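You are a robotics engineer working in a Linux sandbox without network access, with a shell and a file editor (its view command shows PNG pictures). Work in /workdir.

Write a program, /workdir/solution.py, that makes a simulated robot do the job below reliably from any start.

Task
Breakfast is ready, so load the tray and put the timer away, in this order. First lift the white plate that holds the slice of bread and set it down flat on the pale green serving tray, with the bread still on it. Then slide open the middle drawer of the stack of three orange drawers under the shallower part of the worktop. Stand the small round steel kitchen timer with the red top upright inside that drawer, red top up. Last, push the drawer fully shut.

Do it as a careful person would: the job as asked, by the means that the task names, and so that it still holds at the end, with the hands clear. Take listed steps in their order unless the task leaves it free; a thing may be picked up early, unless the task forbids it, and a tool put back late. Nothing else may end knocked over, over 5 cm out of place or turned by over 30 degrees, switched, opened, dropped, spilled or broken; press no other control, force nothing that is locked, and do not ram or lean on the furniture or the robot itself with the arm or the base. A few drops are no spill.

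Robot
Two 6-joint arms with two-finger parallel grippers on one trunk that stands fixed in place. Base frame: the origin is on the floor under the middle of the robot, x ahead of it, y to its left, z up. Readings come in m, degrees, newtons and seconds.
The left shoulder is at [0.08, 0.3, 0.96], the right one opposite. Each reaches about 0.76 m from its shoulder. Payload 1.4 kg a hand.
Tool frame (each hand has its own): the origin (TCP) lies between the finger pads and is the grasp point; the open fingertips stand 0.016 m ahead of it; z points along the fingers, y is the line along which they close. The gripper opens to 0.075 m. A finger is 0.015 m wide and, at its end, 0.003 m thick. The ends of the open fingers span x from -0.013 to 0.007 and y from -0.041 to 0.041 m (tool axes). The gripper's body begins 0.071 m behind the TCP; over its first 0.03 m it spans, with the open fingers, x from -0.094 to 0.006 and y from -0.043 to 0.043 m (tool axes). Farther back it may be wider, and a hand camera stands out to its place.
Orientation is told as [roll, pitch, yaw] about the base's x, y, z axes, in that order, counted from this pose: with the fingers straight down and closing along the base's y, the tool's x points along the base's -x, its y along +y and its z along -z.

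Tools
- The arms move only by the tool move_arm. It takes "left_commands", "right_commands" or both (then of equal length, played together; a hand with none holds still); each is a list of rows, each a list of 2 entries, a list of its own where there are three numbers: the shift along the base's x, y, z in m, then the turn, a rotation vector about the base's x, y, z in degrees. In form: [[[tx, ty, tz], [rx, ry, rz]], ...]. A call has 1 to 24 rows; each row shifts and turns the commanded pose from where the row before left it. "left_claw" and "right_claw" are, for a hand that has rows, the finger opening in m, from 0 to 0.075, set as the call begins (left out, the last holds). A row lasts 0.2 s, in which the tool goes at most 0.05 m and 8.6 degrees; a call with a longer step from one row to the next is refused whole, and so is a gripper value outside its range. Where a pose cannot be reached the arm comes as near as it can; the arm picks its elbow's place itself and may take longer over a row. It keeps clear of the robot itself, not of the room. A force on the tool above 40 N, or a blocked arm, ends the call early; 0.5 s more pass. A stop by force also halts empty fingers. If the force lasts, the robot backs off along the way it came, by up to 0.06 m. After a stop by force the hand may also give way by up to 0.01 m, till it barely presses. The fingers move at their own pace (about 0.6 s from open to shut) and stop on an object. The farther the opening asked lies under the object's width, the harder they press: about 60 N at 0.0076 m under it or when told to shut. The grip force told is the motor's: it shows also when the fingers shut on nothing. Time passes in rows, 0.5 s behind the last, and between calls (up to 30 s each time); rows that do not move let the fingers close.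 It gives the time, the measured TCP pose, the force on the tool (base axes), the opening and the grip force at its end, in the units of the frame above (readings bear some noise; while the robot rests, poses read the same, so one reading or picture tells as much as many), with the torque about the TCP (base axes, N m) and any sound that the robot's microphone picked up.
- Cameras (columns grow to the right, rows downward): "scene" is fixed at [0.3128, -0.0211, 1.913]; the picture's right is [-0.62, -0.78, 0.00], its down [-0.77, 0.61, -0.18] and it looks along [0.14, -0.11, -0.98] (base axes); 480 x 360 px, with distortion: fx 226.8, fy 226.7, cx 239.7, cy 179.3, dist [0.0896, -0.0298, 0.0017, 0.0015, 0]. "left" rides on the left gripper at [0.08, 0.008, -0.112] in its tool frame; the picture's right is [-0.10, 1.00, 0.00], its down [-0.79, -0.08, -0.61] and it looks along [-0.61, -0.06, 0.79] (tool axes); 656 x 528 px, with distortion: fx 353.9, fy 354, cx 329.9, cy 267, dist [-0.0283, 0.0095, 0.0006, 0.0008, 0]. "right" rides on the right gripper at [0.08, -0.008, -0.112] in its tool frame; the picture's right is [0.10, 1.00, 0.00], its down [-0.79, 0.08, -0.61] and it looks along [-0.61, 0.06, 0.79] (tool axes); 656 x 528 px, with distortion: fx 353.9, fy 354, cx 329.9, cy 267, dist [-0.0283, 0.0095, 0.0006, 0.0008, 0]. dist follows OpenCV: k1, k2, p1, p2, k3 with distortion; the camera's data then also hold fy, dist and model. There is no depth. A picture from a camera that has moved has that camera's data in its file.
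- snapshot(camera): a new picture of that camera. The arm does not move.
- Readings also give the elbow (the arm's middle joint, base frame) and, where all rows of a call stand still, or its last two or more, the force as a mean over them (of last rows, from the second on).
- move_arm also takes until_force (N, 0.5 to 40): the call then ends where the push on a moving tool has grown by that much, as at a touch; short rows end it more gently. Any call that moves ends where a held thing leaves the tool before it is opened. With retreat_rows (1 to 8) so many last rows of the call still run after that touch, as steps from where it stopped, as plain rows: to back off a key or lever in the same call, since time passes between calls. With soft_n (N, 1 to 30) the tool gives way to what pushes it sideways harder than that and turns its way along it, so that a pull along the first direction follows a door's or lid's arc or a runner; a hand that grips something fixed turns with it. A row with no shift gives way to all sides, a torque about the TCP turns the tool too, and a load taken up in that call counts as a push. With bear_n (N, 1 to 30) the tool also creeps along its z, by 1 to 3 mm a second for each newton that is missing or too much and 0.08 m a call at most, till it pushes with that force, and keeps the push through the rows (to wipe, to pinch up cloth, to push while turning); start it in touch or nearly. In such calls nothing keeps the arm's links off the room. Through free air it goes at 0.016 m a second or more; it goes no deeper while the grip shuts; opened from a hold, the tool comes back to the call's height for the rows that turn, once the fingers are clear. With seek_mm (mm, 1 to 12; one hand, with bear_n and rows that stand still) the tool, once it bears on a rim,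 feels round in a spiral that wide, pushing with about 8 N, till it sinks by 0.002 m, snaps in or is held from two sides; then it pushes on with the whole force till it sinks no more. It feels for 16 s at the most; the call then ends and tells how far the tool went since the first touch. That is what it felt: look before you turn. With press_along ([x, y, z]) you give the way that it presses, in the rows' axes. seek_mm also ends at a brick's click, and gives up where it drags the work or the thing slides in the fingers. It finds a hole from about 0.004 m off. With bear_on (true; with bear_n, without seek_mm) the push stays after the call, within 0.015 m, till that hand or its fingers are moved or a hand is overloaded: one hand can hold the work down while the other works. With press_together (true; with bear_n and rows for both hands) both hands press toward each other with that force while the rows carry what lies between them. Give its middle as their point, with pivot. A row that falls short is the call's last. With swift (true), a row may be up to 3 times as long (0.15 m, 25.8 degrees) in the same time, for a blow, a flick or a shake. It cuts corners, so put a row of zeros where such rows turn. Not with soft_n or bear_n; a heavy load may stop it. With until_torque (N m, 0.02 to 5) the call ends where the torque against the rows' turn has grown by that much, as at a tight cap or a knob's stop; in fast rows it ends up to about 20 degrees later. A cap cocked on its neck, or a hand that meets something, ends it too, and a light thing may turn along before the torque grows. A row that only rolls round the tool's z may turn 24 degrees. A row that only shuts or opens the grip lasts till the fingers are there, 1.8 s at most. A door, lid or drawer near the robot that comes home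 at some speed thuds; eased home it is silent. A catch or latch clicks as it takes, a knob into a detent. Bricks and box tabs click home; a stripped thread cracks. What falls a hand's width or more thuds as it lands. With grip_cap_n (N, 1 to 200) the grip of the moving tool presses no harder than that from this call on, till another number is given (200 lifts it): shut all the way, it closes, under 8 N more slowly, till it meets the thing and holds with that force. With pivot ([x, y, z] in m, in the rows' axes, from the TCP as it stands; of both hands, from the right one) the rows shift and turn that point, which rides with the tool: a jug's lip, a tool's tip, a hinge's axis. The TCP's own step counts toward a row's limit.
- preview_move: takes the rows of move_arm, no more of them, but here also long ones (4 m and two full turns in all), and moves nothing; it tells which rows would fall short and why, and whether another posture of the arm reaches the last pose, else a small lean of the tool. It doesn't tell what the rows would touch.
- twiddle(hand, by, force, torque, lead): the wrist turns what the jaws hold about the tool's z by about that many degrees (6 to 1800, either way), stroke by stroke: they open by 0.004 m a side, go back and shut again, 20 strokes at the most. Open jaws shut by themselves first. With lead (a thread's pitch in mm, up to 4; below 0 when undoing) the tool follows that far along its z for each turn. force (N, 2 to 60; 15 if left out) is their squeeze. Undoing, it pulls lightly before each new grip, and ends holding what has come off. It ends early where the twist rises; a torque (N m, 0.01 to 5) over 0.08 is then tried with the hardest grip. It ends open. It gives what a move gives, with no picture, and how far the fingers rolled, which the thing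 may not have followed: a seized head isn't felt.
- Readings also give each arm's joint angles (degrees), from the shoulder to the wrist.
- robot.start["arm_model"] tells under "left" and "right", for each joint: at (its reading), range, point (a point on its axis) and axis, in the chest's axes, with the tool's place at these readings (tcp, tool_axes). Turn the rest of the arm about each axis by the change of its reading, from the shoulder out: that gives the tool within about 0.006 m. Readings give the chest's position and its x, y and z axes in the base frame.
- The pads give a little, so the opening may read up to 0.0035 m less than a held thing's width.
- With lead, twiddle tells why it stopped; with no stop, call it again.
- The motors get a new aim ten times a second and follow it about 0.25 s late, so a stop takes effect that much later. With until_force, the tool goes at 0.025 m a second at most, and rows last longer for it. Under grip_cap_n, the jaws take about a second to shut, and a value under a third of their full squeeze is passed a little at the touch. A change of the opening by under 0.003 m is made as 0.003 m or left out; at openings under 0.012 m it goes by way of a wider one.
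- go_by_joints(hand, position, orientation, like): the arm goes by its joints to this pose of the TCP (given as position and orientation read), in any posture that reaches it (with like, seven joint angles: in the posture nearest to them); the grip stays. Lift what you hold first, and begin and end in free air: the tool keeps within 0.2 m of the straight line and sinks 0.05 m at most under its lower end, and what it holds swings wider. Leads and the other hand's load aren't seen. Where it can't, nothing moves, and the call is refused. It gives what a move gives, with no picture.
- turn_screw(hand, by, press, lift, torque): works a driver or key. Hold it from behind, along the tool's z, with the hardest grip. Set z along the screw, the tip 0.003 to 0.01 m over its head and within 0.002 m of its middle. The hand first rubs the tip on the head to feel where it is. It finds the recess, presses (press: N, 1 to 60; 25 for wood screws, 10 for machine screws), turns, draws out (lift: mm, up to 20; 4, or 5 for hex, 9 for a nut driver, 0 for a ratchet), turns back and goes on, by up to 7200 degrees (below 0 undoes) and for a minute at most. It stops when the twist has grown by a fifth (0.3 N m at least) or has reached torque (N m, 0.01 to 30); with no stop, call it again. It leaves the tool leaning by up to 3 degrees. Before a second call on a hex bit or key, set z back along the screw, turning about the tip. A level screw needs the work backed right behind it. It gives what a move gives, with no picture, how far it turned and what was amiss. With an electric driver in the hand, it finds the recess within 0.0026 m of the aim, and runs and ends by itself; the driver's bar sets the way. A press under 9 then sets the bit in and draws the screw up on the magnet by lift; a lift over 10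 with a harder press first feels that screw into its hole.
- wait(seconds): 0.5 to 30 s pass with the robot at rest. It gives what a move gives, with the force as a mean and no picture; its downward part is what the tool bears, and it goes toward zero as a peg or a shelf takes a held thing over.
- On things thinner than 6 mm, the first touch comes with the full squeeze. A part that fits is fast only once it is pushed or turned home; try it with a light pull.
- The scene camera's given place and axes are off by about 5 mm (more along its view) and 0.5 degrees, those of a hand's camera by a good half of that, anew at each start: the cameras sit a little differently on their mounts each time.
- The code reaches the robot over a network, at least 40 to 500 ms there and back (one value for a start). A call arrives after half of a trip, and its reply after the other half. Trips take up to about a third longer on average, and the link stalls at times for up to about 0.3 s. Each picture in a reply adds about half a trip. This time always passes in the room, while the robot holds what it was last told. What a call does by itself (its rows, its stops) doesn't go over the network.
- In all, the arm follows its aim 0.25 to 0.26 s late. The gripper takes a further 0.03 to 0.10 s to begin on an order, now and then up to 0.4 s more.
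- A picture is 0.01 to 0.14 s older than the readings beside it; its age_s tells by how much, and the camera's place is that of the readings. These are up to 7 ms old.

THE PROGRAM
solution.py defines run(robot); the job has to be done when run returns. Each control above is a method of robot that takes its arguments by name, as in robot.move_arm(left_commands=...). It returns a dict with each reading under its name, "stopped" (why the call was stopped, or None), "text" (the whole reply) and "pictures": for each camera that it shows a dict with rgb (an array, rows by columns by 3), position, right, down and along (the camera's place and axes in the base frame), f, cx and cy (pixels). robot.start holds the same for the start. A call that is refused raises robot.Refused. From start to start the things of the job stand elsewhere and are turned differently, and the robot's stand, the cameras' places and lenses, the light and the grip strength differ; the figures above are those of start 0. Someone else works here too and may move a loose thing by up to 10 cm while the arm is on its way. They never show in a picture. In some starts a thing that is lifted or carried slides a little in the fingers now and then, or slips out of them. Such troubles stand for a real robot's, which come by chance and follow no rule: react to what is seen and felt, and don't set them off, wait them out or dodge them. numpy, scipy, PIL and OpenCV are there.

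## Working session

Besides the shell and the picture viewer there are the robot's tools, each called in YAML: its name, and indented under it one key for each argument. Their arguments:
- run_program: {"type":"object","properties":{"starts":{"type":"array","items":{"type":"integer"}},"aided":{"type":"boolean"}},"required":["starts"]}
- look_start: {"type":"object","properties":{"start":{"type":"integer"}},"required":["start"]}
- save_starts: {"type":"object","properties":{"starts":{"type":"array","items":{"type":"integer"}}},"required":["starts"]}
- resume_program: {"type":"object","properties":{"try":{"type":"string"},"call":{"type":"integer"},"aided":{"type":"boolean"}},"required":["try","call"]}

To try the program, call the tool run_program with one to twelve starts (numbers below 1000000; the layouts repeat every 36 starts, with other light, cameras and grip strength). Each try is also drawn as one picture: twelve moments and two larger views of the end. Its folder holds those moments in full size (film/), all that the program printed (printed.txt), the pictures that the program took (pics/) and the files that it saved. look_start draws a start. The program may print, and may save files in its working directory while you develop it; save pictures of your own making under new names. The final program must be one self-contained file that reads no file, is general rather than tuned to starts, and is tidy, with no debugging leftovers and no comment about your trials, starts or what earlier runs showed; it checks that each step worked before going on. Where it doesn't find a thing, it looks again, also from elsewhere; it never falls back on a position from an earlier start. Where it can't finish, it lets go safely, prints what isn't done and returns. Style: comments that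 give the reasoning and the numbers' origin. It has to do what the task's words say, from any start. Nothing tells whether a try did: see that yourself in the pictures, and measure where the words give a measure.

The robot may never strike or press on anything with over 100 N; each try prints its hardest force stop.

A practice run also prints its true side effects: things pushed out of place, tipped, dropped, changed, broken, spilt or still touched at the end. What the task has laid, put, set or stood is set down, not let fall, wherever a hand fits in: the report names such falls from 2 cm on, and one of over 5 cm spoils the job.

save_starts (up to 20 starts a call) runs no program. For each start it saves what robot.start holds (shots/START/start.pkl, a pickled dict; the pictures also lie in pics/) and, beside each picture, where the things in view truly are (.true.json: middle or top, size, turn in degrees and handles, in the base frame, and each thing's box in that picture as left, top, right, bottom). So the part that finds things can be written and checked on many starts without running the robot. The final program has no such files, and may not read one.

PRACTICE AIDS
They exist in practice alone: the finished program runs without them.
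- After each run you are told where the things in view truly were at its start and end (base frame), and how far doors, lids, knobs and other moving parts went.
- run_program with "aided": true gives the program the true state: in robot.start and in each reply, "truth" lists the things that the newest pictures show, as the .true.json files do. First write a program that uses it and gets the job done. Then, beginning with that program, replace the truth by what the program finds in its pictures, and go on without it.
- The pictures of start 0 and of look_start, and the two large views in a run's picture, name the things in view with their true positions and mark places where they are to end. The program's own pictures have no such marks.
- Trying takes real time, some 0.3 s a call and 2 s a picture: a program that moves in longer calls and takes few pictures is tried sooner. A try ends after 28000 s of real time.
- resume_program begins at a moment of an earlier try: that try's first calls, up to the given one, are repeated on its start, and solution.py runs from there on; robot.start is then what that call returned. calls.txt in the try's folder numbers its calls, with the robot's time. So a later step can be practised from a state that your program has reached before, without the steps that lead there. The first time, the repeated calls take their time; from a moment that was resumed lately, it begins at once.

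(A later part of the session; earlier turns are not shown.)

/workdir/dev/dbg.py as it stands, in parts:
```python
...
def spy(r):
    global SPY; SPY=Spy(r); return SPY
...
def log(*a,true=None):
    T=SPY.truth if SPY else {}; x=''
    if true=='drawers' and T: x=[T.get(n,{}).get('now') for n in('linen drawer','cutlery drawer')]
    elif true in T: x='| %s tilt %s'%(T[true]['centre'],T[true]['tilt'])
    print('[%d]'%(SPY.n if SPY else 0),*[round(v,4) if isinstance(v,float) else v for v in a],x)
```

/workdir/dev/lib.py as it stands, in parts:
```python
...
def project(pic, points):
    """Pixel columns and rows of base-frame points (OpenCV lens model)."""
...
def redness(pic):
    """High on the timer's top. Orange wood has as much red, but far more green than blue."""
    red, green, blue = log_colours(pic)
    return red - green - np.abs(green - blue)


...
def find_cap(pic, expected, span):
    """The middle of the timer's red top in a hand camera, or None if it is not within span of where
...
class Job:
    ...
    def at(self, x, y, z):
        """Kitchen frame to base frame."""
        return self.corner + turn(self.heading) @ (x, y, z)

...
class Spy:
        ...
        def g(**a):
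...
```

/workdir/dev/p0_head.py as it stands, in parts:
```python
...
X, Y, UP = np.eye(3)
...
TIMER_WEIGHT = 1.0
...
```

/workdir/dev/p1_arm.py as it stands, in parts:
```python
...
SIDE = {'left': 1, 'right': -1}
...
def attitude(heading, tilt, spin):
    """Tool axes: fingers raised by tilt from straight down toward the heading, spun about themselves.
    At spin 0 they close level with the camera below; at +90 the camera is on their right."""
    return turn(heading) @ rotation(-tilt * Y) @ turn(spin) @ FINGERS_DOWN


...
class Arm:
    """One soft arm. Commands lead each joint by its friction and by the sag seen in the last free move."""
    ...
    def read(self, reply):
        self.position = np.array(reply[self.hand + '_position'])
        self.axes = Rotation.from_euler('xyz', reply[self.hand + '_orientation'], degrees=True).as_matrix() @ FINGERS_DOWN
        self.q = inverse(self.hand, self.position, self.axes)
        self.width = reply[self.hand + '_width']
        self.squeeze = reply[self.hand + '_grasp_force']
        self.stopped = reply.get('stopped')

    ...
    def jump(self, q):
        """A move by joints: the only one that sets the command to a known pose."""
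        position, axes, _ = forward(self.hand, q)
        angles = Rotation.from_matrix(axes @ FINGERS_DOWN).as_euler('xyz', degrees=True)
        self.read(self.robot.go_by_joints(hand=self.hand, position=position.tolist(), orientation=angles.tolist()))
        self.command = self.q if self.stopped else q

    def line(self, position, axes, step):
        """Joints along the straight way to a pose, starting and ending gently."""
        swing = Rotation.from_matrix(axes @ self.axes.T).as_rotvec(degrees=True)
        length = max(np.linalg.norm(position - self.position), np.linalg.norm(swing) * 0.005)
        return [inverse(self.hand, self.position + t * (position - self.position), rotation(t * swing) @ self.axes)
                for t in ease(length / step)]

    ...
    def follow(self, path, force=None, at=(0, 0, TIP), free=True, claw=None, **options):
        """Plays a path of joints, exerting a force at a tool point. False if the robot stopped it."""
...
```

```bash
cd /workdir; cat dev/p4_job.py dev/dbg.py dev/build.sh
```

```text
# ---------------------------------------------------------------- the job

OPEN = 0.075
RIM_OPENING = 0.03      # lets the upper finger pass over the rim while the lower one skims the stone
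RIM_DEPTH = 0.025       # a grip this deep holds the plate level and stays clear of the bread
HOOK_TILT = 62          # the steepest finger that reaches the back of the slit
TIMER_GRIP = 0.022      # above the foot: on the steel body, below the dial, the tips off the ground


def parked(hand, yaw=80):
    """Folded, high and turned outward, the arm hides nothing of the worktop."""
    return np.array([yaw * SIDE[hand], -25, 125, 45, 0, 0.0])


class Job:
    def __init__(self, robot):
        self.robot = robot
        self.arms = {hand: Arm(robot, hand) for hand in SIDE}
        self.corner = self.heading = None       # the kitchen frame
        self.timer = self.tray = None
        self.opening = 0.0                      # how far the drawer is out

    # ------------------------------------------------------------ places and ways

    def at(self, x, y, z):
        """Kitchen frame to base frame."""
        return self.corner + turn(self.heading) @ (x, y, z)

    def local(self, point):
        return turn(-self.heading) @ (point - self.corner)

    def furniture(self):
        parts = [((0, -2, WORKTOP - SLAB), (1, 0, WORKTOP)), ((0.02, -2, 0), (1, -0.01, WORKTOP)),
                 ((STEP, 0, WORKTOP - SLAB), (1, 2, WORKTOP)), ((FRONT, 0, 0), (1, 2, WORKTOP)),
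                 ((0.45, -2, 0), (1, 2, 2))]    # kettle, tap and wall cabinets
        return TRUNK + [box(self.corner, self.heading, *part) for part in parts]

    def drawer(self):
        """Front and sides of the drawer as far as it is out."""
        face = FRONT - self.opening
        parts = [((face, MIDDLE - 0.21, 0.39), (face + PANEL, MIDDLE + 0.21, PANEL_TOP))]
        parts += [((face, y - 0.01, 0.43), (FRONT, y + 0.01, 0.66)) for y in (MIDDLE - 0.19, MIDDLE + 0.19)]
        return [box(self.corner, self.heading, *part) for part in parts]

    def things(self):
        a, b = TRAY_HALF
        boxes = [box(self.tray[:2], self.tray[2], (-a, -b, WORKTOP), (a, b, TRAY_TOP))]
        if self.timer is not None:
            boxes.append(box(self.timer, self.heading, (-0.03, -0.03, WORKTOP), (0.03, 0.03, WORKTOP + TIMER_HEIGHT)))
        return boxes

    def travel(self, arm, goal, claw=None):
        """Moves the empty hand to a set of joint angles, by way of another one if that is safer."""
        boxes = self.furniture() + self.drawer() + self.things()

        def tightest(a, b):
            return min(clearance(arm.hand, q, boxes, tips=True) for q in np.linspace(a, b, 14))

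        needed = min(0.05, tightest(arm.q, arm.q), tightest(goal, goal)) - 0.005
        random = np.random.default_rng(0)
        detours = np.clip((arm.q + goal) / 2 + random.normal(size=(300, 6)) * (30, 35, 30, 30, 15, 15),
                          LOWEST + 10, HIGHEST - 10)
        for via in [goal, *sorted(detours, key=lambda q: np.linalg.norm(q - arm.q) + np.linalg.norm(q - goal))]:
            if tightest(arm.q, via) >= needed and tightest(via, goal) >= needed:
                break
        else:
            raise Unfinished('no free way for the %s arm' % arm.hand)
        log('travel', arm.hand, goal.round(), 'direct' if via is goal else via.round())  #D
        for q in ([] if via is goal else [via]) + [goal]:
            if not arm.follow(arm.arc(q, 0.045), claw=claw):
                raise Unfinished('the %s arm met something on its way' % arm.hand)

    def park(self, arm):
        if np.abs(arm.q - parked(arm.hand)).max() > 5:
            self.travel(arm, parked(arm.hand))

    # ------------------------------------------------------------ looking

    def look(self, camera):
        return self.robot.snapshot(camera=camera)['pictures'][camera]

    def views(self):
        """The scene camera twice, then each hand's camera across the worktop from high up."""
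        yield self.look('scene')
        yield self.look('scene')
        for arm in self.arms.values():
            for yaw in (30, 0, -30):
                arm.jump(parked(arm.hand, yaw) + (0, 20, -30, 25, 0, 0))
                yield self.look(arm.hand)
            arm.jump(parked(arm.hand))

    def locate(self, name, finder, enough):
        """Looks till the finder's outline is at least that complete."""
        for pic in self.views():
            found, quality = finder(pic)
            log('locate', name, found, round(quality, 2))  #D
            if quality >= enough:
                for arm in self.arms.values():
                    if np.abs(arm.q - parked(arm.hand)).max() > 5:
                        arm.jump(parked(arm.hand))
                return found
        raise Unfinished('the %s was not found' % name)

    def see_tray(self, pic):
        stone = np.array([self.at(x, y, WORKTOP) for x in np.linspace(0.17, 0.45, 8) for y in np.linspace(-0.25, 0.25, 8)])
        pose, quality = find_tray(pic, stone, self.at(0.22, -0.45, 0), 0.3)
        pose[2] = self.heading + (pose[2] - self.heading + 90) % 180 - 90
        return pose, quality

    def see_plate(self, pic):
        return find_plate(pic, self.at(0.22, -0.25, 0), 0.5)

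    def see_timer(self, pic):
        return find_timer(pic, self.at(0.2, -0.1, 0), 0.5, WORKTOP)

    def survey(self):
        # Straight up is free wherever the hands start; from there they pass over all that is near.
        for arm in self.arms.values():
            arm.go(arm.position + 0.16 * UP, attitude(0, 25, 0))
            arm.jump(parked(arm.hand))
        pose = self.locate('worktop', find_worktop, 0.6)
        self.corner, self.heading = np.append(pose[:2], 0), pose[2]

    # ------------------------------------------------------------ the plate

    def load_tray(self):
        for _ in range(5):
            plate = self.locate('plate', self.see_plate, 0.55)
            self.tray = self.locate('tray', self.see_tray, 0.35)
            self.timer = self.locate('timer', self.see_timer, 0.4)
            # Flat on the tray's floor, the plate's rim stays within the tray's rim.
            offset = turn(-self.tray[2])[:2, :2] @ (plate - self.tray[:2])
            log('plate in tray', offset)  #D
            if np.all(np.abs(offset) < np.array(TRAY_HALF) - PLATE_RADIUS):
                return
            arm, heading, spin = self.plan_plate(plate)
            grasp = self.take_plate(arm, plate, heading, spin)
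            if grasp is not None:
                self.deliver_plate(arm, heading, spin, *grasp)
            self.back_off(arm)
        raise Unfinished('the plate did not get onto the tray')

    @staticmethod
    def rim_pose(centre, heading, spin, radius=PLATE_RADIUS - RIM_DEPTH, height=-0.0155):
        """The pose that has the lower fingertip at that radius and that height from the rim's top."""
        axes = attitude(heading, 90 - RIM_SLOPE - 2, spin)
        tip = np.array([0, np.sign(spin) * (RIM_OPENING / 2 + 0.003), TIP])
        return centre - radius * turn(heading) @ X + height * UP - axes @ tip, axes

    def tray_spot(self):
        """A little beyond the tray's middle, so that the low gripper body comes down inside its rim."""
        return np.append(self.tray[:2], PLATE_TOP) + 0.035 * turn(self.tray[2]) @ X

    def plan_plate(self, plate):
        centre = np.append(plate, PLATE_TOP)
        boxes = TRUNK + self.things()

        def worth(choice):
            hand, heading, spin = choice
            low = [self.rim_pose(centre, heading, spin, radius) for radius in (0.075, 0.12)]
            carried = [self.rim_pose(centre + t * (self.tray_spot() - centre) + 0.06 * UP,
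                                     heading + t * (self.tray[2] - heading), spin) for t in (0, 0.3, 1)]
            return (min(room(hand, low, boxes, RIM_OPENING), room(hand, carried, TRUNK + self.things()[1:], 0))
                    - 0.0002 * abs(heading - self.tray[2]))

        hand, heading, spin = best = max(itertools.product(SIDE, self.heading + np.arange(-90, 61, 5), (90, -90)), key=worth)
        log('plan plate', best, worth(best))  #D
        if worth(best) < -0.02:
            raise Unfinished("the plate's rim is out of reach")
        return self.arms[hand], heading, spin

    def take_plate(self, arm, plate, heading, spin):
        """Pinches the rim. Gives the hand's turn error and the scene camera's place error, or None."""
        seen = np.append(plate, PLATE_TOP)
        self.travel(arm, inverse(arm.hand, *self.rim_pose(seen, heading, spin, 0.17, 0.12)), claw=RIM_OPENING)
        arm.go(*self.rim_pose(seen, heading, spin, 0.14, 0.075))
        # Someone may have moved the timer into the hand's way meanwhile.
        timer, quality = self.see_timer(self.look('scene'))
        if quality > 0.4 and np.linalg.norm(timer - self.timer) > 0.015:
            return None
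        centre, twist = seen, np.eye(3)
        for radius, height, span in ((0.135, 0.04, 0.028), (0.122, 0.005, 0.012)):
            position, axes = self.rim_pose(centre, heading, spin, radius, height)
            arm.go(position, twist @ axes)
            found, normal, quality = find_rim(self.look(arm.hand), arm.position + twist @ (centre - arm.position), span)
            log('rim', found, normal, round(quality, 2), true='side plate')  #D
            if quality < 0.45:
                return None
            # The plate lies level, so a tilt in the picture is the error of the hand's reading.
            twist = rotation(np.degrees(np.cross(UP, normal)))
            centre = arm.position + twist.T @ (found - arm.position)
            log('   centre', centre)  #D
        position, axes = self.rim_pose(centre, heading, spin, 0.118)
        arm.settle(position, twist @ axes, step=0.01)
        position, axes = self.rim_pose(centre, heading, spin)
        arm.go(position, twist @ axes, step=0.01, free=False)
        log('in', (arm.position - position) * 1000, true='side plate')  #D
        arm.grip(0.0)
        log('grip', arm.width, arm.position, true='side plate')  #D
        # The rim reads 4 mm thick well inside the pads, and about 1 mm when only its edge is caught.
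        if not 0.0028 < arm.width < 0.01:
            arm.grip(RIM_OPENING)
            return None
        return axes.T @ twist @ axes, centre - seen

    def deliver_plate(self, arm, heading, spin, twist, error):
        reach = PLATE_RADIUS - RIM_DEPTH + TIP * np.cos(np.radians(RIM_SLOPE))

        def pose(centre, heading, lift, dip=0):
            """The pose that holds the plate that far above the worktop, its far side dipped."""
            axes = attitude(heading, 90 - RIM_SLOPE - dip, spin) @ twist
            return centre - reach * turn(heading) @ X + (lift - 0.004) * UP, axes

        unloaded = arm.sag
        start = arm.position + reach * turn(heading) @ X
        start[2] = PLATE_TOP + error[2]
        load = dict(force=PLATE_WEIGHT * UP, at=attitude(0, 90 - RIM_SLOPE, spin).T @ (reach * X), step=0.012)
        # 35 mm up clears the tray's 19 mm rim, and is as little as a slip could let it fall.
        held = arm.settle(*pose(start, heading, 0.035), within=0.005, **load)
        log('lifted', arm.width, arm.position, arm.sag, true='side plate')  #D
        if held:
            tray, quality = self.see_tray(self.look('scene'))
            self.tray = tray if quality > 0.35 else self.tray
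            spot = self.tray_spot() + error
            held = arm.settle(*pose(spot, self.tray[2], 0.035), within=0.005, **load)
            log('over', arm.width, arm.position, tray, round(quality, 2), true='side plate')  #D
        if held:
            floor = TRAY_FLOOR - WORKTOP
            held = arm.go(*pose(spot, self.tray[2], floor + 0.004, 1.5), free=False, **load)
            log('low', arm.width, arm.position, true='side plate')  #D
        # Without the lead for its weight the arm hands the plate over to the tray.
        arm.sag = unloaded
        if held:
            arm.go(*pose(spot, self.tray[2], floor - 0.002, 1.5), step=0.002, free=False)
            log('down', arm.width, arm.position, true='side plate')  #D
            arm.grip(0.014)
            log('open', arm.width, arm.position, true='side plate')  #D

    def back_off(self, arm):
        """Draws the fingers back along themselves, lifts the hand and parks it."""
        arm.go(arm.position - 0.04 * arm.axes[:, 2], step=0.012, free=False)
        arm.go(arm.position + max(0, WORKTOP + 0.14 - arm.position[2]) * UP)
        self.park(arm)

    # ------------------------------------------------------------ the drawer

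    def hook_pose(self, x, z, tilt, hook=None):
        """The pose that has the open hand's upper fingertip at kitchen x and z."""
        _, y, spin = hook or self.hook
        axes = attitude(self.heading, tilt, spin)
        return self.at(x, y, z) - axes @ (0, -np.sign(spin) * OPEN / 2, TIP), axes

    def fingertip(self, arm):
        """Kitchen place of that fingertip."""
        return self.local(arm.point((0, -np.sign(self.hook[2]) * OPEN / 2, TIP)))

    def plan_drawer(self):
        """Chooses the hand and the place on the front, then how far it can pull and with what tilt."""
        boxes = self.furniture()

        def worth(hook):
            poses = [self.hook_pose(FRONT - out, z, tilt, hook)
                     for out, z, tilt in ((0.04, 0.69, HOOK_TILT), (0.02, 0.66, HOOK_TILT), (0.12, 0.66, 28))]
            return room(hook[0], poses, boxes) - 0.02 * abs(hook[1] - MIDDLE) - 0.001 * (hook[2] == 90)

        self.hook = max(itertools.product(SIDE, MIDDLE + np.arange(-0.12, 0.13, 0.04), (90, -90)), key=worth)
        log('plan drawer', self.hook, worth(self.hook))  #D
        if worth(self.hook) > 0:
            for out, tilt in itertools.product((0.37, 0.35, 0.33, 0.31, 0.29), (20, 10, 0, -10)):
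                if room(self.hook[0], [self.hook_pose(FRONT + PANEL - out - shy, z, tilt)
                                       for shy, z in ((0, 0.655), (0, 0.74))], boxes) > 0.025:
                    self.pull, self.pull_tilt = out, tilt
                    log('pull', out, tilt)  #D
                    return
        raise Unfinished('the drawer is out of reach')

    def touch_front(self, arm, expected):
        """Feels for the drawer's face 2 cm under its top edge; gives its kitchen x."""
        arm.settle(*self.hook_pose(expected - 0.025, PANEL_TOP - 0.022, HOOK_TILT))
        if not arm.feel(turn(self.heading) @ X, 0.06):
            raise Unfinished("the drawer's front is not where it was seen")
        x = self.fingertip(arm)[0]
        log('front', self.fingertip(arm), robot_force(arm))  #D
        arm.go(*self.hook_pose(x - 0.015, PANEL_TOP - 0.022, HOOK_TILT), free=False)
        return x

    def open_drawer(self):
        self.plan_drawer()
        arm = self.arms[self.hook[0]]
        self.travel(arm, inverse(arm.hand, *self.hook_pose(FRONT - 0.07, PANEL_TOP, HOOK_TILT)), claw=OPEN)
        self.face = self.touch_front(arm, FRONT)
        # The readings are some millimetres off, so the slit is also tried higher and lower.
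        for rise in (0, 0.007, -0.007, 0, 0.014, -0.014):
            if self.pry(arm, PANEL_TOP + rise) and self.draw_out(arm):
                return
        raise Unfinished('the finger got no hold on the drawer')

    def pry(self, arm, top):
        """Slides a finger into the slit and steepens it. Its back bears on the drawer above and
        keeps that shut, while its tip drags the front out and drops in behind it."""
        arm.go(*self.hook_pose(self.face - 0.03, top + GAP / 2 + 0.004, HOOK_TILT))
        arm.settle(*self.hook_pose(self.face - 0.008, top + GAP / 2 + 0.002, HOOK_TILT), step=0.01)
        arm.feel(turn(self.heading) @ (0.96, 0, -0.28), 0.042)
        x, _, z = self.fingertip(arm)
        log('slit', self.fingertip(arm), x - self.face, robot_force(arm), true='drawers')  #D
        if x - self.face < 0.6 * PANEL:
            arm.go(*self.hook_pose(self.face - 0.02, z + 0.004, HOOK_TILT), free=False)
            return False
        press = dict(force=-3 * UP, at=(0, -np.sign(self.hook[2]) * OPEN / 2, TIP), free=False, step=0.006)
        for tilt, back in ((HOOK_TILT, 0.001), (54, 0.001), (45, 0.002)):
            arm.go(*self.hook_pose(x - back, z - 0.002, tilt), **press)
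            log('lever', tilt, self.fingertip(arm), robot_force(arm), true='drawers')  #D
            if tilt == HOOK_TILT:
                self.top = self.fingertip(arm)[2]
        arm.go(*self.hook_pose(x - 0.012, self.top - 0.006, 52), **press)
        log('ease', self.fingertip(arm), robot_force(arm), true='drawers')  #D
        arm.go(*self.hook_pose(x - 0.06, self.top - 0.01, 48), **{**press, 'force': -2 * UP})
        log('first pull', self.fingertip(arm), self.top, robot_force(arm), true='drawers')  #D
        return True

    def slide(self, arm, stations, step):
        """Moves the hooked finger through (kitchen x, tilt) stations, 2 cm below the front's top."""
        return all(arm.go(*self.hook_pose(x, self.top - 0.022, tilt), step=step, free=False) for x, tilt in stations)

    def draw_out(self, arm):
        back = self.face + PANEL
        self.slide(arm, ((back - 0.12, 28), (back - self.pull, self.pull_tilt)), 0.015)
        log('pulled', self.fingertip(arm), robot_force(arm), true='drawers')  #D
        # Centred on the front and shut lightly, the fingers tell whether it came along, and how far.
        arm.go(arm.position + (OPEN - PANEL) / 2 * turn(self.heading) @ X, free=False)
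        arm.grip(0.012)
        thickness, squeeze = arm.width, arm.squeeze
        self.opening = self.face + PANEL / 2 - self.local(arm.position)[0]
        log('squeeze', thickness, squeeze, self.opening, true='drawers')  #D
        arm.grip(OPEN)
        arm.go(arm.position + 0.07 * UP, free=False)
        self.park(arm)
        return thickness > 0.016

    def shut_drawer(self):
        arm = self.arms[self.hook[0]]
        # Far out there is no room between the front and the robot, so the open hand first takes
        # the front between its fingers from above and pushes with the outer one.
        x = self.face - self.opening + (PANEL + OPEN) / 2
        self.travel(arm, inverse(arm.hand, *self.hook_pose(x, self.top + 0.07, self.pull_tilt)), claw=OPEN)
        arm.settle(*self.hook_pose(x, self.top + 0.02, self.pull_tilt))
        self.slide(arm, ((x, self.pull_tilt), (self.face - 0.16 + OPEN, 10)), 0.01)
        log('half shut', self.fingertip(arm), true='drawers')  #D
        self.opening = 0.16
        arm.go(arm.position - 0.015 * turn(self.heading) @ X, free=False)
        arm.go(arm.position + 0.06 * UP)
        arm.go(*self.hook_pose(self.face - 0.21, self.top + 0.05, 35))
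        arm.go(*self.hook_pose(self.face - 0.21, self.top - 0.022, 35))
        # Slowly, so that the timer stays put and the drawer comes home without a thud.
        self.slide(arm, ((self.face - 0.1, 55), (self.face - 0.025, HOOK_TILT)), 0.008)
        self.opening = 0.0
        for _ in range(3):
            if self.touch_front(arm, self.face) > self.face - 0.002:
                break
        else:
            raise Unfinished('the drawer does not shut')
        log('shut', true='drawers')  #D
        arm.go(*self.hook_pose(self.face - 0.07, PANEL_TOP, HOOK_TILT))
        self.park(arm)

    # ------------------------------------------------------------ the timer

    def plan_timer(self):
        """Chooses hand, tilt and headings. The timer stays upright only if it is set down with the
        tilt it was taken with; past 50 degrees the hand's camera would reach the drawer's floor."""
        boxes = self.furniture() + self.drawer()
        grasp = np.append(self.timer, WORKTOP + TIMER_GRIP)
        plans = []
        for hand, tilt in itertools.product(SIDE, range(26, 51, 4)):
            radial = bearing(grasp - shoulder(hand))
            take = max((room(hand, [(grasp, attitude(radial + aside, tilt, 0))], TRUNK + self.things()[:1])
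                        - 0.0002 * abs(aside), radial + aside) for aside in range(-45, 46, 15))
            if take[0] > 0:
                put = max((room(hand, [(self.at(x, MIDDLE + y, z), attitude(self.heading + aside, tilt, 0))
                                       for z in (0.474, 0.55, 0.63, 0.75, 0.95)], boxes)
                           - 0.0001 * abs(aside) - 0.05 * abs(y), x, MIDDLE + y, self.heading + aside)
                          for x, y, aside in itertools.product((0.07, 0.04, 0.01), (-0.05, 0, 0.05), (-20, 0, 20, 40, 60)))
                plans.append((min(take[0], put[0]) - 0.0005 * tilt, hand, tilt, take[1], *put[1:]))
        log('plan timer', max(plans, default=None))  #D
        if not plans or max(plans)[0] < -0.025:
            raise Unfinished('no hand reaches both the timer and the drawer')
        return max(plans)[1:]

    def take_timer(self, arm, axes):
        """Steers the open hand round the timer by its camera (6 mm to spare a side) and grips."""
        grasp = np.append(self.timer, WORKTOP + TIMER_GRIP)
        above = (CAP_HEIGHT - TIMER_GRIP) * UP
        self.travel(arm, inverse(arm.hand, grasp - 0.1 * axes[:, 2] + 0.05 * UP, axes), claw=OPEN)
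        for back, span in ((0.1, 0.04), (0.07, 0.015), (0.04, 0.012)):
            arm.settle(grasp - back * axes[:, 2], axes, step=0.015)
            cap = find_cap(self.look(arm.hand), grasp + above, span)
            log('cap', cap, true='kitchen timer')  #D
            if cap is None:
                return False
            grasp = cap - above
        arm.go(grasp, axes, step=0.01, free=False)
        log('round', (arm.position - grasp) * 1000, true='kitchen timer')  #D
        arm.grip(0.0)
        log('grip', arm.width, arm.position, true='kitchen timer')  #D
        if abs(arm.width - 2 * TIMER_RADIUS) < 0.006:
            return True
        arm.grip(OPEN)
        return False

    def stow_timer(self):
        for _ in range(5):
            self.timer = self.locate('timer', self.see_timer, 0.4)
            hand, tilt, heading, x, y, inward = self.plan_timer()
            arm = self.arms[hand]
            if self.take_timer(arm, attitude(heading, tilt, 0)):
                axes = attitude(inward, tilt, 0)
                unloaded = arm.sag
                load = dict(force=TIMER_WEIGHT * UP, at=(0, 0, 0), step=0.02)
                height = WORKTOP + TIMER_GRIP + 0.03
                way = [(np.append(arm.position[:2], height), attitude(heading, tilt, 0)), (self.at(x, y, height), axes),
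                       (self.at(x, y, DRAWER_FLOOR + TIMER_GRIP + 0.03), axes)]
                held = True
                for pose in way:
                    held = held and arm.settle(*pose, within=0.006, **load)
                    log('carry', held, arm.width, arm.position, arm.sag, true='kitchen timer')  #D
                if held:
                    self.timer = None
                    touched = arm.feel(-UP, 0.07, **load)
                    log('floor', touched, arm.position, true='kitchen timer')  #D
                    stand = arm.position
                    arm.go(stand - 0.002 * UP, axes, free=False)
                    arm.grip(OPEN)
                    log('let go', arm.position, true='kitchen timer')  #D
                    arm.go(stand - 0.02 * axes[:, 2] + 0.07 * UP, axes, step=0.012, free=False)
                    cap = find_cap(self.look(arm.hand), stand + (CAP_HEIGHT - TIMER_GRIP) * UP, 0.02)
                    log('cap', cap, true='kitchen timer')  #D
                    arm.go(self.at(x, y, 0.8), axes)
                    self.park(arm)
                    log('in drawer', find_timer(self.look('scene'), stand, 0.1, DRAWER_FLOOR))  #D
                    return
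            self.back_off(arm)
        raise Unfinished('the timer did not get into the drawer')


def run(robot):
    robot = spy(robot)  #D
    job = Job(robot)
    job.survey()
    job.load_tray()
    job.open_drawer()
    job.stow_timer()
    job.shut_drawer()


# ======== dev only
import pickle
class Spy:
    def __init__(s,r): s.r=r; s.start=r.start; s.Refused=r.Refused; s.last=r.start; s.n=0; s.truth={}; s.take(r.start); s.pics=[]
    def take(s,x):
        for t in x.get('truth') or []: s.truth[t['name']+('T' if 'top' in t else '')]=t
    def __getattr__(s,k):
        f=getattr(s.r,k)
        def g(**a):
            x=f(**a); s.n+=1; s.take(x)
            if 't' in x: s.last=x
            if k=='snapshot':
                p=dict(x['pictures'][a['camera']]); p.pop('rgb'); s.pics.append((s.n,a['camera'],p,{k:v for k,v in s.last.items() if k not in('pictures','text','truth','arm_model')},dict(s.truth))); pickle.dump(s.pics,open('pics.pkl','wb'))
            if x.get('stopped'): print('  [%d] STOP'%s.n,x['stopped'][:110])
            for l in x['text'].split('\n'):
                if 'sound' in l or 'short' in l or 'thud' in l or 'heard' in l: print('  [%d] TXT'%s.n,l[:150])
            return x
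        return g
np.set_printoptions(precision=4,suppress=True,linewidth=200,legacy='1.25')
SPY=None
def spy(r):
    global SPY; SPY=Spy(r); return SPY
def robot_force(arm): return SPY.last[arm.hand+'_wrist_force']
def log(*a,true=None):
    T=SPY.truth if SPY else {}; x=''
    if true=='drawers' and T: x=[T.get(n,{}).get('now') for n in('linen drawer','cutlery drawer')]
    elif true in T: x='| %s tilt %s'%(T[true]['centre'],T[true]['tilt'])
    print('[%d]'%(SPY.n if SPY else 0),*[round(v,4) if isinstance(v,float) else v for v in a],x)
cd /workdir/dev
cat p0_head.py p1_arm.py p2_see.py p3_plan.py p4_job.py dbg.py > lib.py
if [ "$1" = final ]; then cat p0_head.py p1_arm.py p2_see.py p3_plan.py p4_job.py | grep -v '#D$' > ../solution.py; else cp lib.py ../solution.py; echo 'import atexit; atexit.register(lambda: print("-"*1500))' >> ../solution.py; fi
python3 -m py_compile ../solution.py
```

```bash
cd /workdir; ls runs/023_start0 runs/023_start0/film; sed -n 213,230p runs/023_start0/calls.txt | cut -c1-400
```

```text
runs/023_start0:
calls.txt
film
film.png
pics
pics.pkl
printed.txt
solution.py

runs/023_start0/film:
00_0s.png
01_19s.png
02_44s.png
03_70s.png
04_94s.png
05_118s.png
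06_168s.png
07_212s.png
08_262s.png
09_338s.png
10_358s.png
11_406s.png
213 380.7 s snapshot
214 382.6 s move_arm
215 384.1 s move_arm
216 385.6 s move_arm
217 387.0 s move_arm
218 388.3 s move_arm
219 389.8 s move_arm
220 394.9 s move_arm
221 396.7 s move_arm
222 399.1 s move_arm
223 401.4 s move_arm
224 403.8 s move_arm
225 404.6 s move_arm
226 405.6 s move_arm
```

View /workdir/runs/023_start0/film.png

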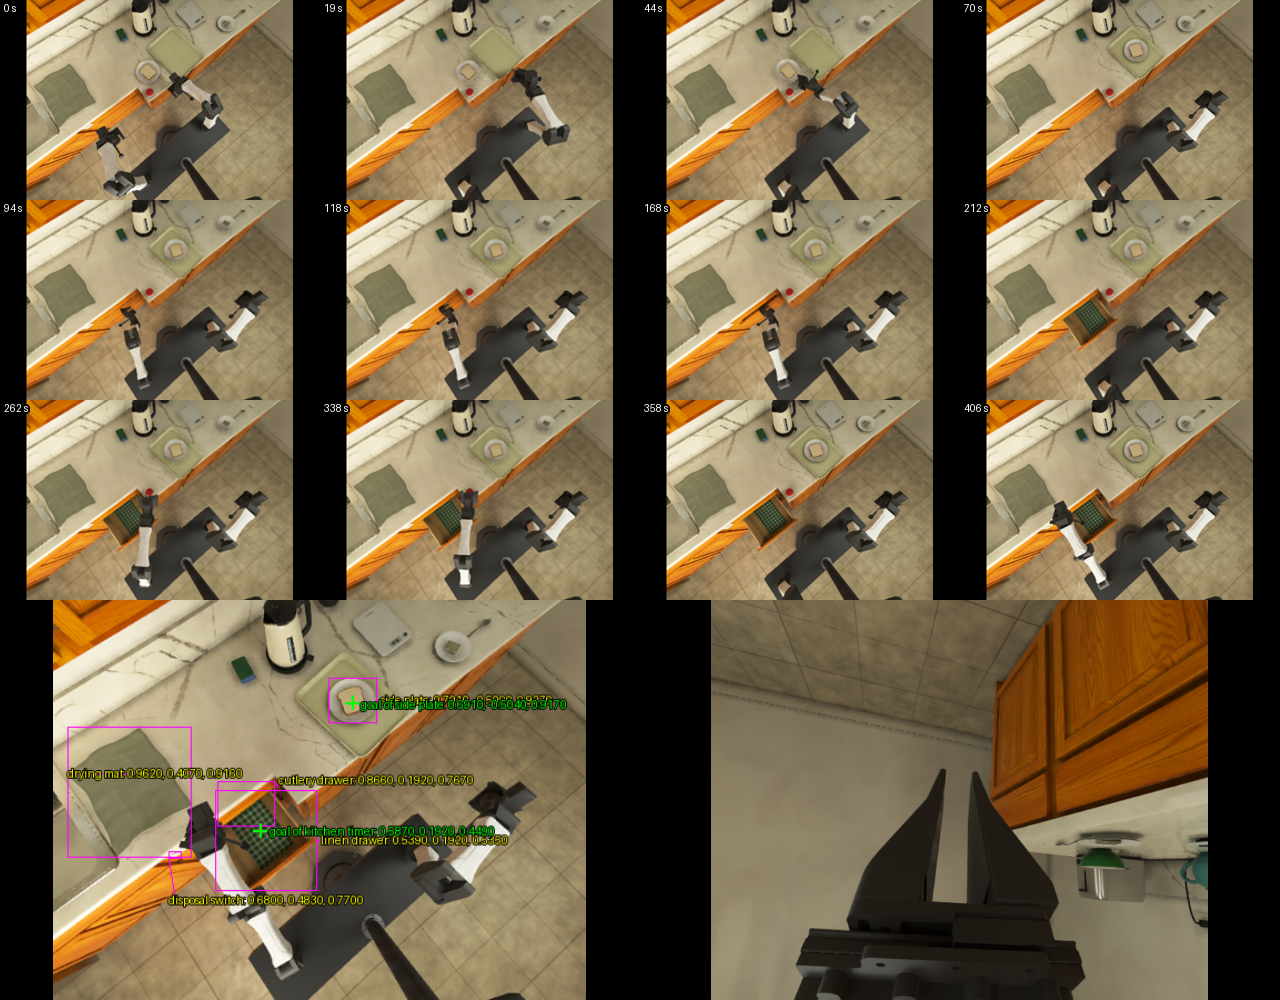

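```bash
cd /workdir/dev; cat > build.sh <<'E'
cd /workdir/dev
cat p0_head.py p1_arm.py p2_see.py p3_plan.py p4_job.py dbg.py > lib.py
if [ "$1" = final ]; then cat p0_head.py p1_arm.py p2_see.py p3_plan.py p4_job.py | grep -v '#D$' > ../solution.py; else cat lib.py $1 > ../solution.py; fi
python3 -m py_compile ../solution.py
E
python3 - <<'E'
s=open('dbg.py').read()
s=s.replace("""            if x.get('stopped'):""","""            if k!='snapshot':
                with open('trace.txt','a') as fh:
                    for h in SIDE:
                        if a.get(h+'_commands') or a.get('hand')==h:
                            print(s.n,k,h,len(a.get(h+'_commands',[])),'t',x['t'],'p',x[h+'_position'],'q',x[h+'_joint angles'],'F',x[h+'_wrist_force'],'w',x[h+'_width'],file=fh)
            if x.get('stopped'):""")
open('dbg.py','w').write(s)
E
cat > r1.py <<'E'
def run(robot):
    robot=spy(robot); job=Job(robot)
    job.corner=np.array([0.4915,-0.0564,0]); job.heading=-0.3099; job.tray=np.array([0.6891,-0.4915,4.86]); job.opening=0.3338
    arm=job.arms['left']; arm.sag=np.array([0.4339,1.4406,-0.5719,0.8731,-0.1833,0.0392])
    arm.jump(arm.q+arm.sag)
    load = dict(force=TIMER_WEIGHT * UP, at=(0, 0, 0), step=0.02)
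    axes=attitude(39.69,46,0)
    for i in range(3):
        path=arm.line(job.at(0.07,0.299,0.966),axes,0.02)
        print(np.array(path).round(1))
        arm.follow(path,force=TIMER_WEIGHT*UP,at=(0,0,0))
        log('c',arm.command,arm.q,arm.sag,arm.lead,arm.position,true='kitchen timer')
        if abs(arm.sag).max()>5: break
E
bash build.sh r1.py
```

```text
(no output)
```

resume_program:
  try: "023_start0"
  call: 219
  aided: true

```text
start 0: the program ran to its end; ended at 399 s after 4 calls; force stops 0; side effects: timer is still touched; timer/top is still touched; picture: runs/024_start0/film.png
truly, at the start (base frame, m): side plate middle [0.7, -0.21, 0.924], turned -90.0 degrees; serving tray top [0.69, -0.5, 0.917], turned 6.0 degrees; linen drawer middle [0.863, 0.192, 0.535], slid to 0.0 (shut 0.0, open 0.4); kitchen timer middle [0.545, -0.11, 0.931], turned -90.0 degrees; dial middle [0.545, -0.11, 0.962], turned to 0.0 degrees (shut 0.0, open 355.0); slice of bread middle [0.699, -0.21, 0.927]; utensil drawer middle [0.707, -0.333, 0.767], slid to 0.0 (shut 0.0, open 0.4); disposal switch middle [0.68, 0.483, 0.77], turned to -7.0 degrees (shut -7.0, open 7.0); serving tray middle [0.69, -0.5, 0.923], turned 5.0 degrees
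truly, at the end (base frame, m): side plate middle [0.701, -0.509, 0.927], turned -115.0 degrees; serving tray top [0.691, -0.504, 0.917], turned 7.0 degrees; linen drawer middle [0.539, 0.192, 0.535], slid to 0.3234 (shut 0.0, open 0.4); inside of the linen drawer top [0.587, 0.192, 0.449], turned -90.0 degrees; disposal switch middle [0.68, 0.483, 0.77], turned to -7.0 degrees (shut -7.0, open 7.0); cutlery drawer middle [0.866, 0.192, 0.767], slid to -0.0 (shut 0.0, open 0.4); drying mat middle [0.962, 0.407, 0.916], its own corners [[0.758, 0.578, 0.918], [0.752, 0.267, 0.919], [1.148, 0.25, 0.918], [1.154, 0.561, 0.917]], 100% lying open
truly, parts that move: linen drawer slides from 0 (shut) to 400 (open) mm: 0 at the start, 0 to 323.4 on the way, 323.4 at the end; dial turns from 0 (shut) to 355 (open) degrees: 0 at the start, 0 to 1.1 on the way, 1.1 at the end; utensil drawer slides from 0 (shut) to 400 (open) mm: 0 at the start, 0 to 0 on the way, 0 at the end; disposal switch turns from -7 (shut) to 7 (open) degrees: -7 at the start, -7 to -7 on the way, -7 at the end; kettle switch turns from 0 (shut) to 14 (open) degrees: 0 at the start, 0 to 0 on the way, 0 at the end; tea drawer slides from 0 (shut) to 400 (open) mm: 0 at the start, 0 to 0 on the way, 0 at the end; cutlery drawer slides from 0 (shut) to 400 (open) mm: 0 at the start, 0 to 0 on the way, -0 at the end
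[[-38.9  62.3  26.5  48.1   0.3  -0.2]
 [-38.4  57.5  35.7  43.7   1.8  -1.7]
 [-37.5  52.7  44.3  39.8   4.   -3.9]
 [-36.6  49.1  50.6  37.2   6.2  -6.1]
 [-35.7  46.2  55.6  35.3   8.3  -8.3]
 [-34.7  43.6  59.7  33.9  10.4 -10.4]
 [-33.7  41.4  63.2  33.   12.5 -12.6]
 [-32.7  39.5  66.1  32.3  14.5 -14.8]
 [-31.6  37.8  68.6  32.   16.5 -17. ]
 [-30.5  36.4  70.7  31.9  18.5 -19.1]
 [-29.3  35.1  72.4  32.   20.3 -21.3]
 [-28.   34.   73.8  32.4  22.2 -23.5]
 [-26.7  33.1  74.9  32.9  23.9 -25.7]
 [-25.4  32.3  75.7  33.6  25.7 -28. ]
 [-24.   31.7  76.3  34.5  27.3 -30.2]
 [-22.6  31.3  76.5  35.6  28.9 -32.5]
 [-21.1  31.1  76.5  36.8  30.4 -34.8]
 [-19.6  31.   76.2  38.3  31.8 -37.1]
 [-18.   31.1  75.7  39.8  33.2 -39.4]
 [-16.4  31.4  74.8  41.6  34.6 -41.8]
 [-15.3  31.7  74.1  42.8  35.4 -43.4]
 [-14.8  31.8  73.7  43.5  35.8 -44.2]]
[2] c [-14.0244  33.6231  72.3464  44.4161  36.3921 -44.4978] [-14.244   33.7018  73.0024  45.163   35.2961 -44.4171] [-0.0804 -0.434   0.089  -0.8324  0.3411  0.2692] [ 0.     -0.3447 -0.2449 -0.5146  0.3549  0.    ] [0.56   0.2461 0.9511] | [0.551, 0.236, 0.957] tilt 0
[[-14.4  33.2  73.2  44.7  35.4 -44.4]
 [-14.6  32.3  73.5  43.9  35.7 -44.2]
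 [-14.8  31.8  73.7  43.5  35.8 -44.2]]
[3] c [-15.1387  30.3485  74.0073  41.5106  36.9165 -43.5678] [-14.8108  31.9234  74.1462  42.8462  35.9415 -43.6569] [-0.0279 -0.5303 -0.3939 -0.221   0.2201 -0.261 ] [ 0.     -0.3447 -0.2449 -0.5146  0.3549  0.    ] [0.5632 0.2423 0.9634] | [0.554, 0.235, 0.969] tilt 3
[[-14.8  31.9  74.   43.   35.9 -43.8]
 [-14.8  31.9  73.8  43.3  35.9 -44.1]
 [-14.8  31.8  73.7  43.5  35.8 -44.2]]
[4] c [-14.7712  30.2522  72.5244  43.3219  35.9956 -44.798 ] [-14.7293  31.6886  73.1225  44.3144  35.6823 -44.4866] [-0.0279 -0.3917  0.1469 -1.0779  0.3584  0.0387] [ 0.     -0.3447 -0.2449 -0.5146  0.3549  0.    ] [0.5622 0.2422 0.9689] | [0.553, 0.234, 0.975] tilt 3
```

```bash
cd /workdir/dev; cat > r1.py <<'E'
def run(robot):
    print(robot.start['text'][:900]); a=Arm(robot,'left'); print(a.q)
E
bash build.sh r1.py
```

```text
(no output)
```

resume_program:
  try: "023_start0"
  call: 220
  aided: true

```text
start 0: the program ran to its end; ended at 395 s after 0 calls; force stops 0; side effects: timer is still touched; timer/top is still touched; timer doesn't lie flat; picture: runs/025_start0/film.png
truly, at the start (base frame, m): side plate middle [0.7, -0.21, 0.924], turned -90.0 degrees; serving tray top [0.69, -0.5, 0.917], turned 6.0 degrees; linen drawer middle [0.863, 0.192, 0.535], slid to 0.0 (shut 0.0, open 0.4); kitchen timer middle [0.545, -0.11, 0.931], turned -90.0 degrees; dial middle [0.545, -0.11, 0.962], turned to 0.0 degrees (shut 0.0, open 355.0); slice of bread middle [0.699, -0.21, 0.927]; utensil drawer middle [0.707, -0.333, 0.767], slid to 0.0 (shut 0.0, open 0.4); disposal switch middle [0.68, 0.483, 0.77], turned to -7.0 degrees (shut -7.0, open 7.0); serving tray middle [0.69, -0.5, 0.923],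 turned 5.0 degrees
truly, at the end (base frame, m): side plate middle [0.701, -0.509, 0.927], turned -115.0 degrees; serving tray top [0.691, -0.504, 0.917], turned 7.0 degrees; linen drawer middle [0.539, 0.192, 0.535], slid to 0.3234 (shut 0.0, open 0.4); kitchen timer middle [0.582, 0.223, 0.941], turned -9.0 degrees; inside of the linen drawer top [0.587, 0.192, 0.449], turned -90.0 degrees; dial middle [0.588, 0.223, 0.971], turned to 0.3 degrees (shut 0.0, open 355.0); disposal switch middle [0.68, 0.483, 0.77], turned to -7.0 degrees (shut -7.0, open 7.0); cutlery drawer middle [0.866, 0.192, 0.767], slid to -0.0 (shut 0.0, open 0.4); drying mat middle [0.962, 0.407, 0.916], its own corners [[0.758, 0.578, 0.918], [0.752, 0.267, 0.919], [1.148, 0.25, 0.918], [1.154, 0.561, 0.917]], 100% lying open
truly, parts that move: linen drawer slides from 0 (shut) to 400 (open) mm: 0 at the start, 0 to 323.4 on the way, 323.4 at the end; dial turns from 0 (shut) to 355 (open) degrees: 0 at the start, 0 to 0.3 on the way, 0.3 at the end; utensil drawer slides from 0 (shut) to 400 (open) mm: 0 at the start, 0 to 0 on the way, 0 at the end; disposal switch turns from -7 (shut) to 7 (open) degrees: -7 at the start, -7 to -7 on the way, -7 at the end; cutlery drawer slides from 0 (shut) to 400 (open) mm: -0 at the start, -0 to -0 on the way, -0 at the end
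t: 394.9
left_position: [0.5859, 0.2346, 0.9344]
left_orientation: [13.4, -35.9, 32.8]
left_wrist_force: [21.1, -10.6, 9.1]
left_torque: [-0.1, -0.26, -0.02]
left_width: 0.0602
left_grasp_force: 60.0
left_joint angles: [14.6, 69.6, 0.0, 8.3, 86.9, 125.3, 46.9]
left_elbow: [0.3191, 0.2319, 1.052]
right_position: [0.1037, -0.5527, 0.9953]
right_orientation: [0.3, -34.9, -80.7]
right_wrist_force: [0.2, 0.0, 0.1]
right_torque: [-0.02, 0.01, -0.01]
right_width: 0.0143
right_grasp_force: 0.1
right_joint angles: [-80.3, -26.2, 0.0, 125.3, 46.0, 89.9, 0.3]
right_elbow: [0.0439, -0.2049, 1.197]
left joints allow a turn about the tool's z of: [170.0, -70.0]
chest position: [-0.0001, -0.0001, 0.9599]
chest axes: [[1.0, 0.0, 0.0], [0.0, 1.0, 0.0], [0.0, 0.0, 1.0]]
[-14.625   64.409   18.7742  81.538   35.2282 -46.9069]
```

```bash
cd /workdir; ls runs/023_start0/pics | grep left | tr '\n' ' '; cat dev/side.py; python3 dev/side.py 023 3 0.62 0 '*left'
```

```text
000_left.json 000_left.png 148_left.json 148_left.png 153_left.json 153_left.png 159_left.json 159_left.png 172_left.json 172_left.png 177_left.json 177_left.png 180_left.json 180_left.png 193_left.json 193_left.png 199_left.json 199_left.png 204_left.json 204_left.png 217_left.json 217_left.png 223_left.json 223_left.png 228_left.json 228_left.png 241_left.json 241_left.png 247_left.json 247_left.png 250_left.json 250_left.png import sys,glob
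from PIL import Image,ImageDraw
# side.py run cols scale rot pattern...
r,cols,sc,rot=sys.argv[1],int(sys.argv[2]),float(sys.argv[3]),int(sys.argv[4])
d=glob.glob('/workdir/runs/%s_*'%r)[0] if '_' not in r else '/workdir/runs/'+r
fs=[f for p in sys.argv[5:] for f in sorted(glob.glob(d+'/pics/'+p+'.png')) if '000_' not in f]
ims=[]
for f in fs:
    a=Image.open(f).convert('RGB')
    if 'scene' not in f: a=a.rotate(rot,expand=True); a=a.resize((int(a.width*sc),int(a.height*sc)),Image.LANCZOS)
    ImageDraw.Draw(a).text((3,3),f.split('/')[-1],fill=(0,255,255)); ims.append(a)
w=max(a.width for a in ims); h=max(a.height for a in ims)
W=Image.new('RGB',(w*cols,h*((len(ims)+cols-1)//cols)))
for i,a in enumerate(ims): W.paste(a,(w*(i%cols),h*(i//cols)))
W.save('/workdir/pics/t.png')
```

View /workdir/pics/t.png

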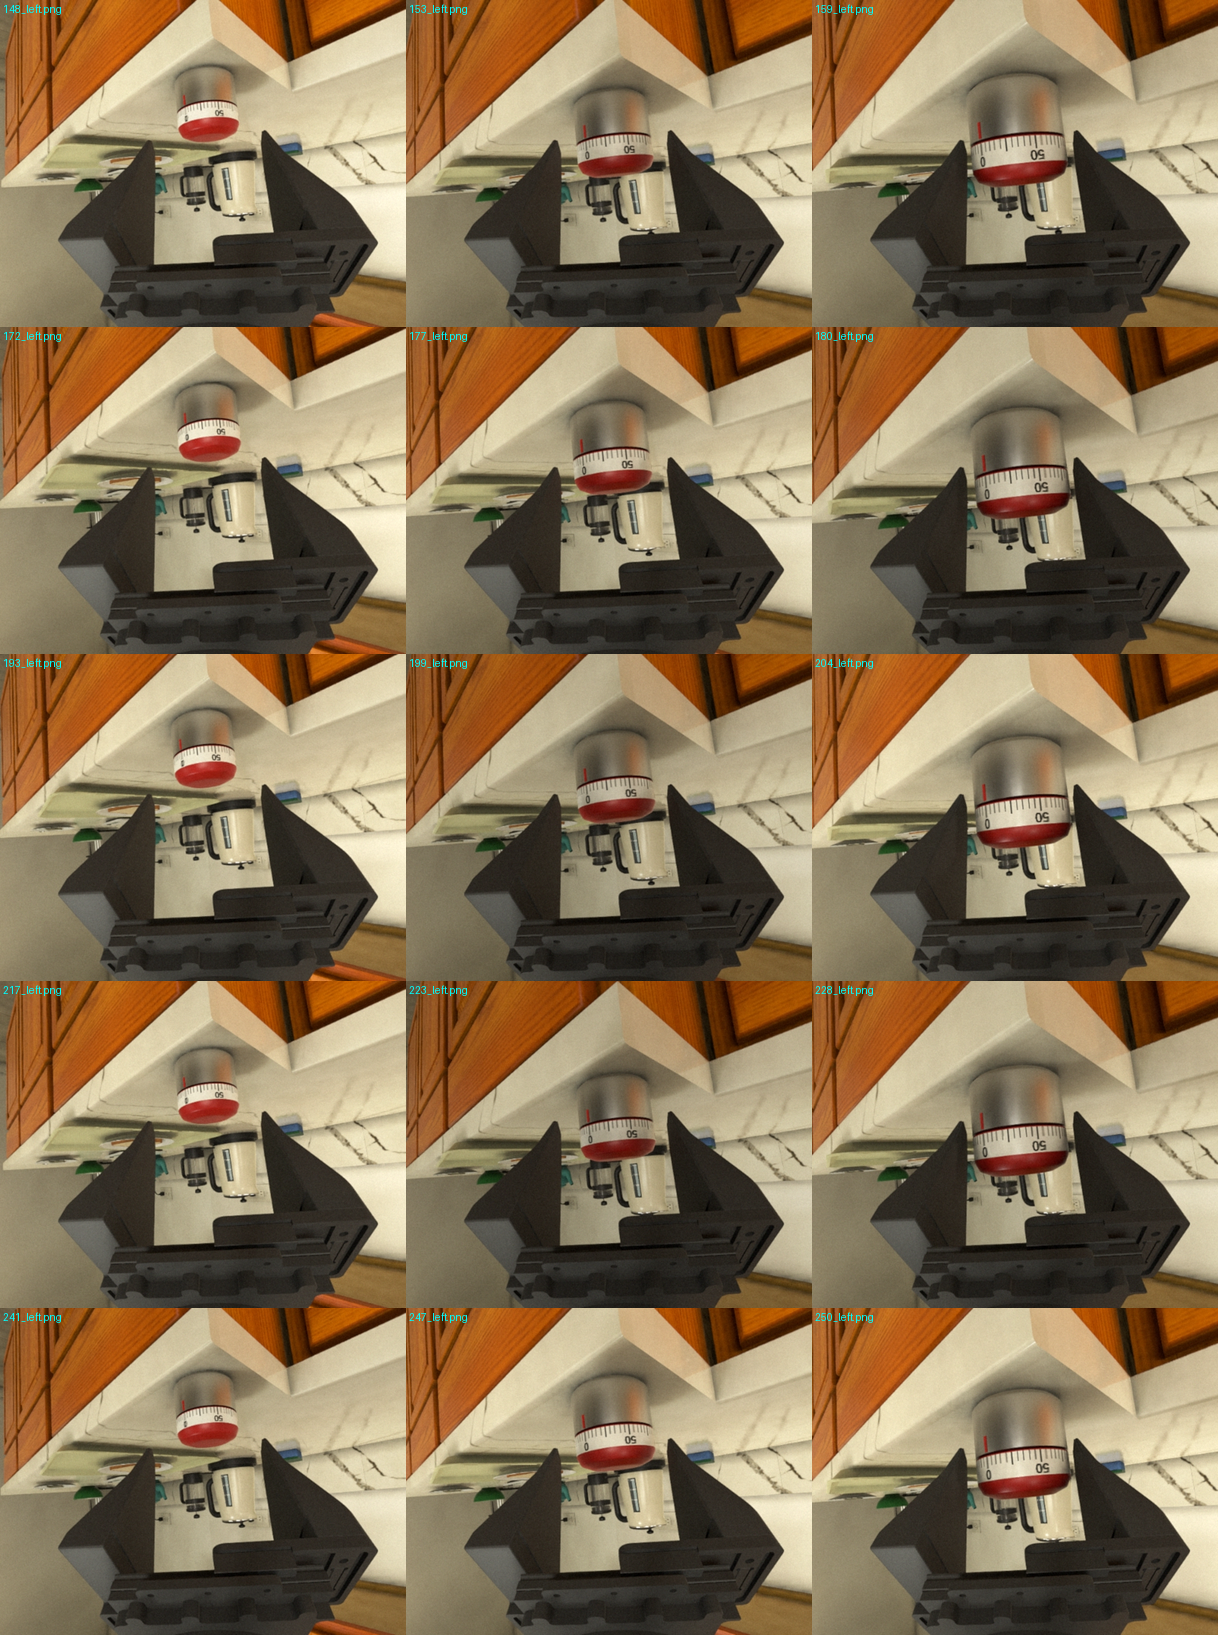

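```bash
cd /workdir/dev; cat > rp.py <<'E'
import glob,json,pickle,numpy as np
from PIL import Image
def runpics(r,cam=None):
    d=glob.glob('/workdir/runs/%s_*'%r)[0] if '_' not in r else '/workdir/runs/'+r
    P=pickle.load(open(d+'/pics.pkl','rb')); out=[]
    for c in ('scene','left','right'):
        fs=[f for f in sorted(glob.glob(d+'/pics/*_%s.png'%c),key=lambda f:int(f.split('/')[-1].split('_')[0])) if '/000_' not in f]
        ps=[p for p in P if p[1]==c]
        for f,p in zip(fs[-len(ps):],ps):
            pic=dict(p[2]); pic['rgb']=np.array(Image.open(f).convert('RGB')); out.append((p[0],c,pic,p[3],p[4],f))
    return sorted([o for o in out if cam in (None,o[1])],key=lambda o:o[0])
E
cat > t1.py <<'E'
from lib import *
from rp import *
ims=[]
for n,c,pic,last,T,f in runpics('023','left'):
    t=np.array([0.545,-0.11,0.972])
    cap=find_cap(pic,t,0.1); print(n,cap, np.linalg.norm(cap-pic['position']).round(4),last['left_position'])
    u,v=project(pic,cap); u,v=int(u),int(v)
    r=redness(pic); g=np.clip(r*200,0,255).astype(np.uint8); g=np.dstack([g,g,g]); g[r>0.6,2]=0
    ims.append(np.vstack([pic['rgb'][v-70:v+50,u-100:u+100],g[v-70:v+50,u-100:u+100]]))
Image.fromarray(cv2.resize(np.hstack(ims[:3]),None,fx=2,fy=2)).save('/workdir/pics/t.png')
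E
python3 t1.py
```

```text
120 [ 0.5571 -0.1134  0.9548] 0.2395 [0.4848, -0.0548, 1.0014]
125 [ 0.5634 -0.1172  0.9591] 0.199 [0.5167, -0.0772, 0.9618]
130 [ 0.5538 -0.1094  0.9641] 0.1499 [0.5432, -0.1016, 0.9545]
141 [ 0.5576 -0.1122  0.9556] 0.2351 [0.4879, -0.058, 1.0063]
146 [ 0.5618 -0.1204  0.9586] 0.1961 [0.5195, -0.082, 0.9693]
149 [ 0.5548 -0.1108  0.9635] 0.1532 [0.5401, -0.1021, 0.9507]
161 [ 0.5566 -0.1162  0.9548] 0.2385 [0.4881, -0.0571, 1.0084]
166 [ 0.5635 -0.119   0.9582] 0.1974 [0.5179, -0.0818, 0.9684]
171 [ 0.5566 -0.1077  0.9641] 0.1516 [0.5431, -0.1005, 0.9492]
183 [ 0.5554 -0.1149  0.9554] 0.2395 [0.4832, -0.0555, 1.0013]
188 [ 0.5639 -0.1173  0.96  ] 0.2018 [0.5136, -0.0766, 0.961]
193 [ 0.5563 -0.1095  0.9652] 0.1535 [0.5428, -0.0993, 0.9499]
205 [ 0.5555 -0.1164  0.9543] 0.2403 [0.4839, -0.0565, 1.0036]
210 [ 0.5608 -0.1184  0.9585] 0.1911 [0.52, -0.0862, 0.9719]
213 [ 0.5557 -0.1105  0.9634] 0.1553 [0.5387, -0.1012, 0.9508]
```

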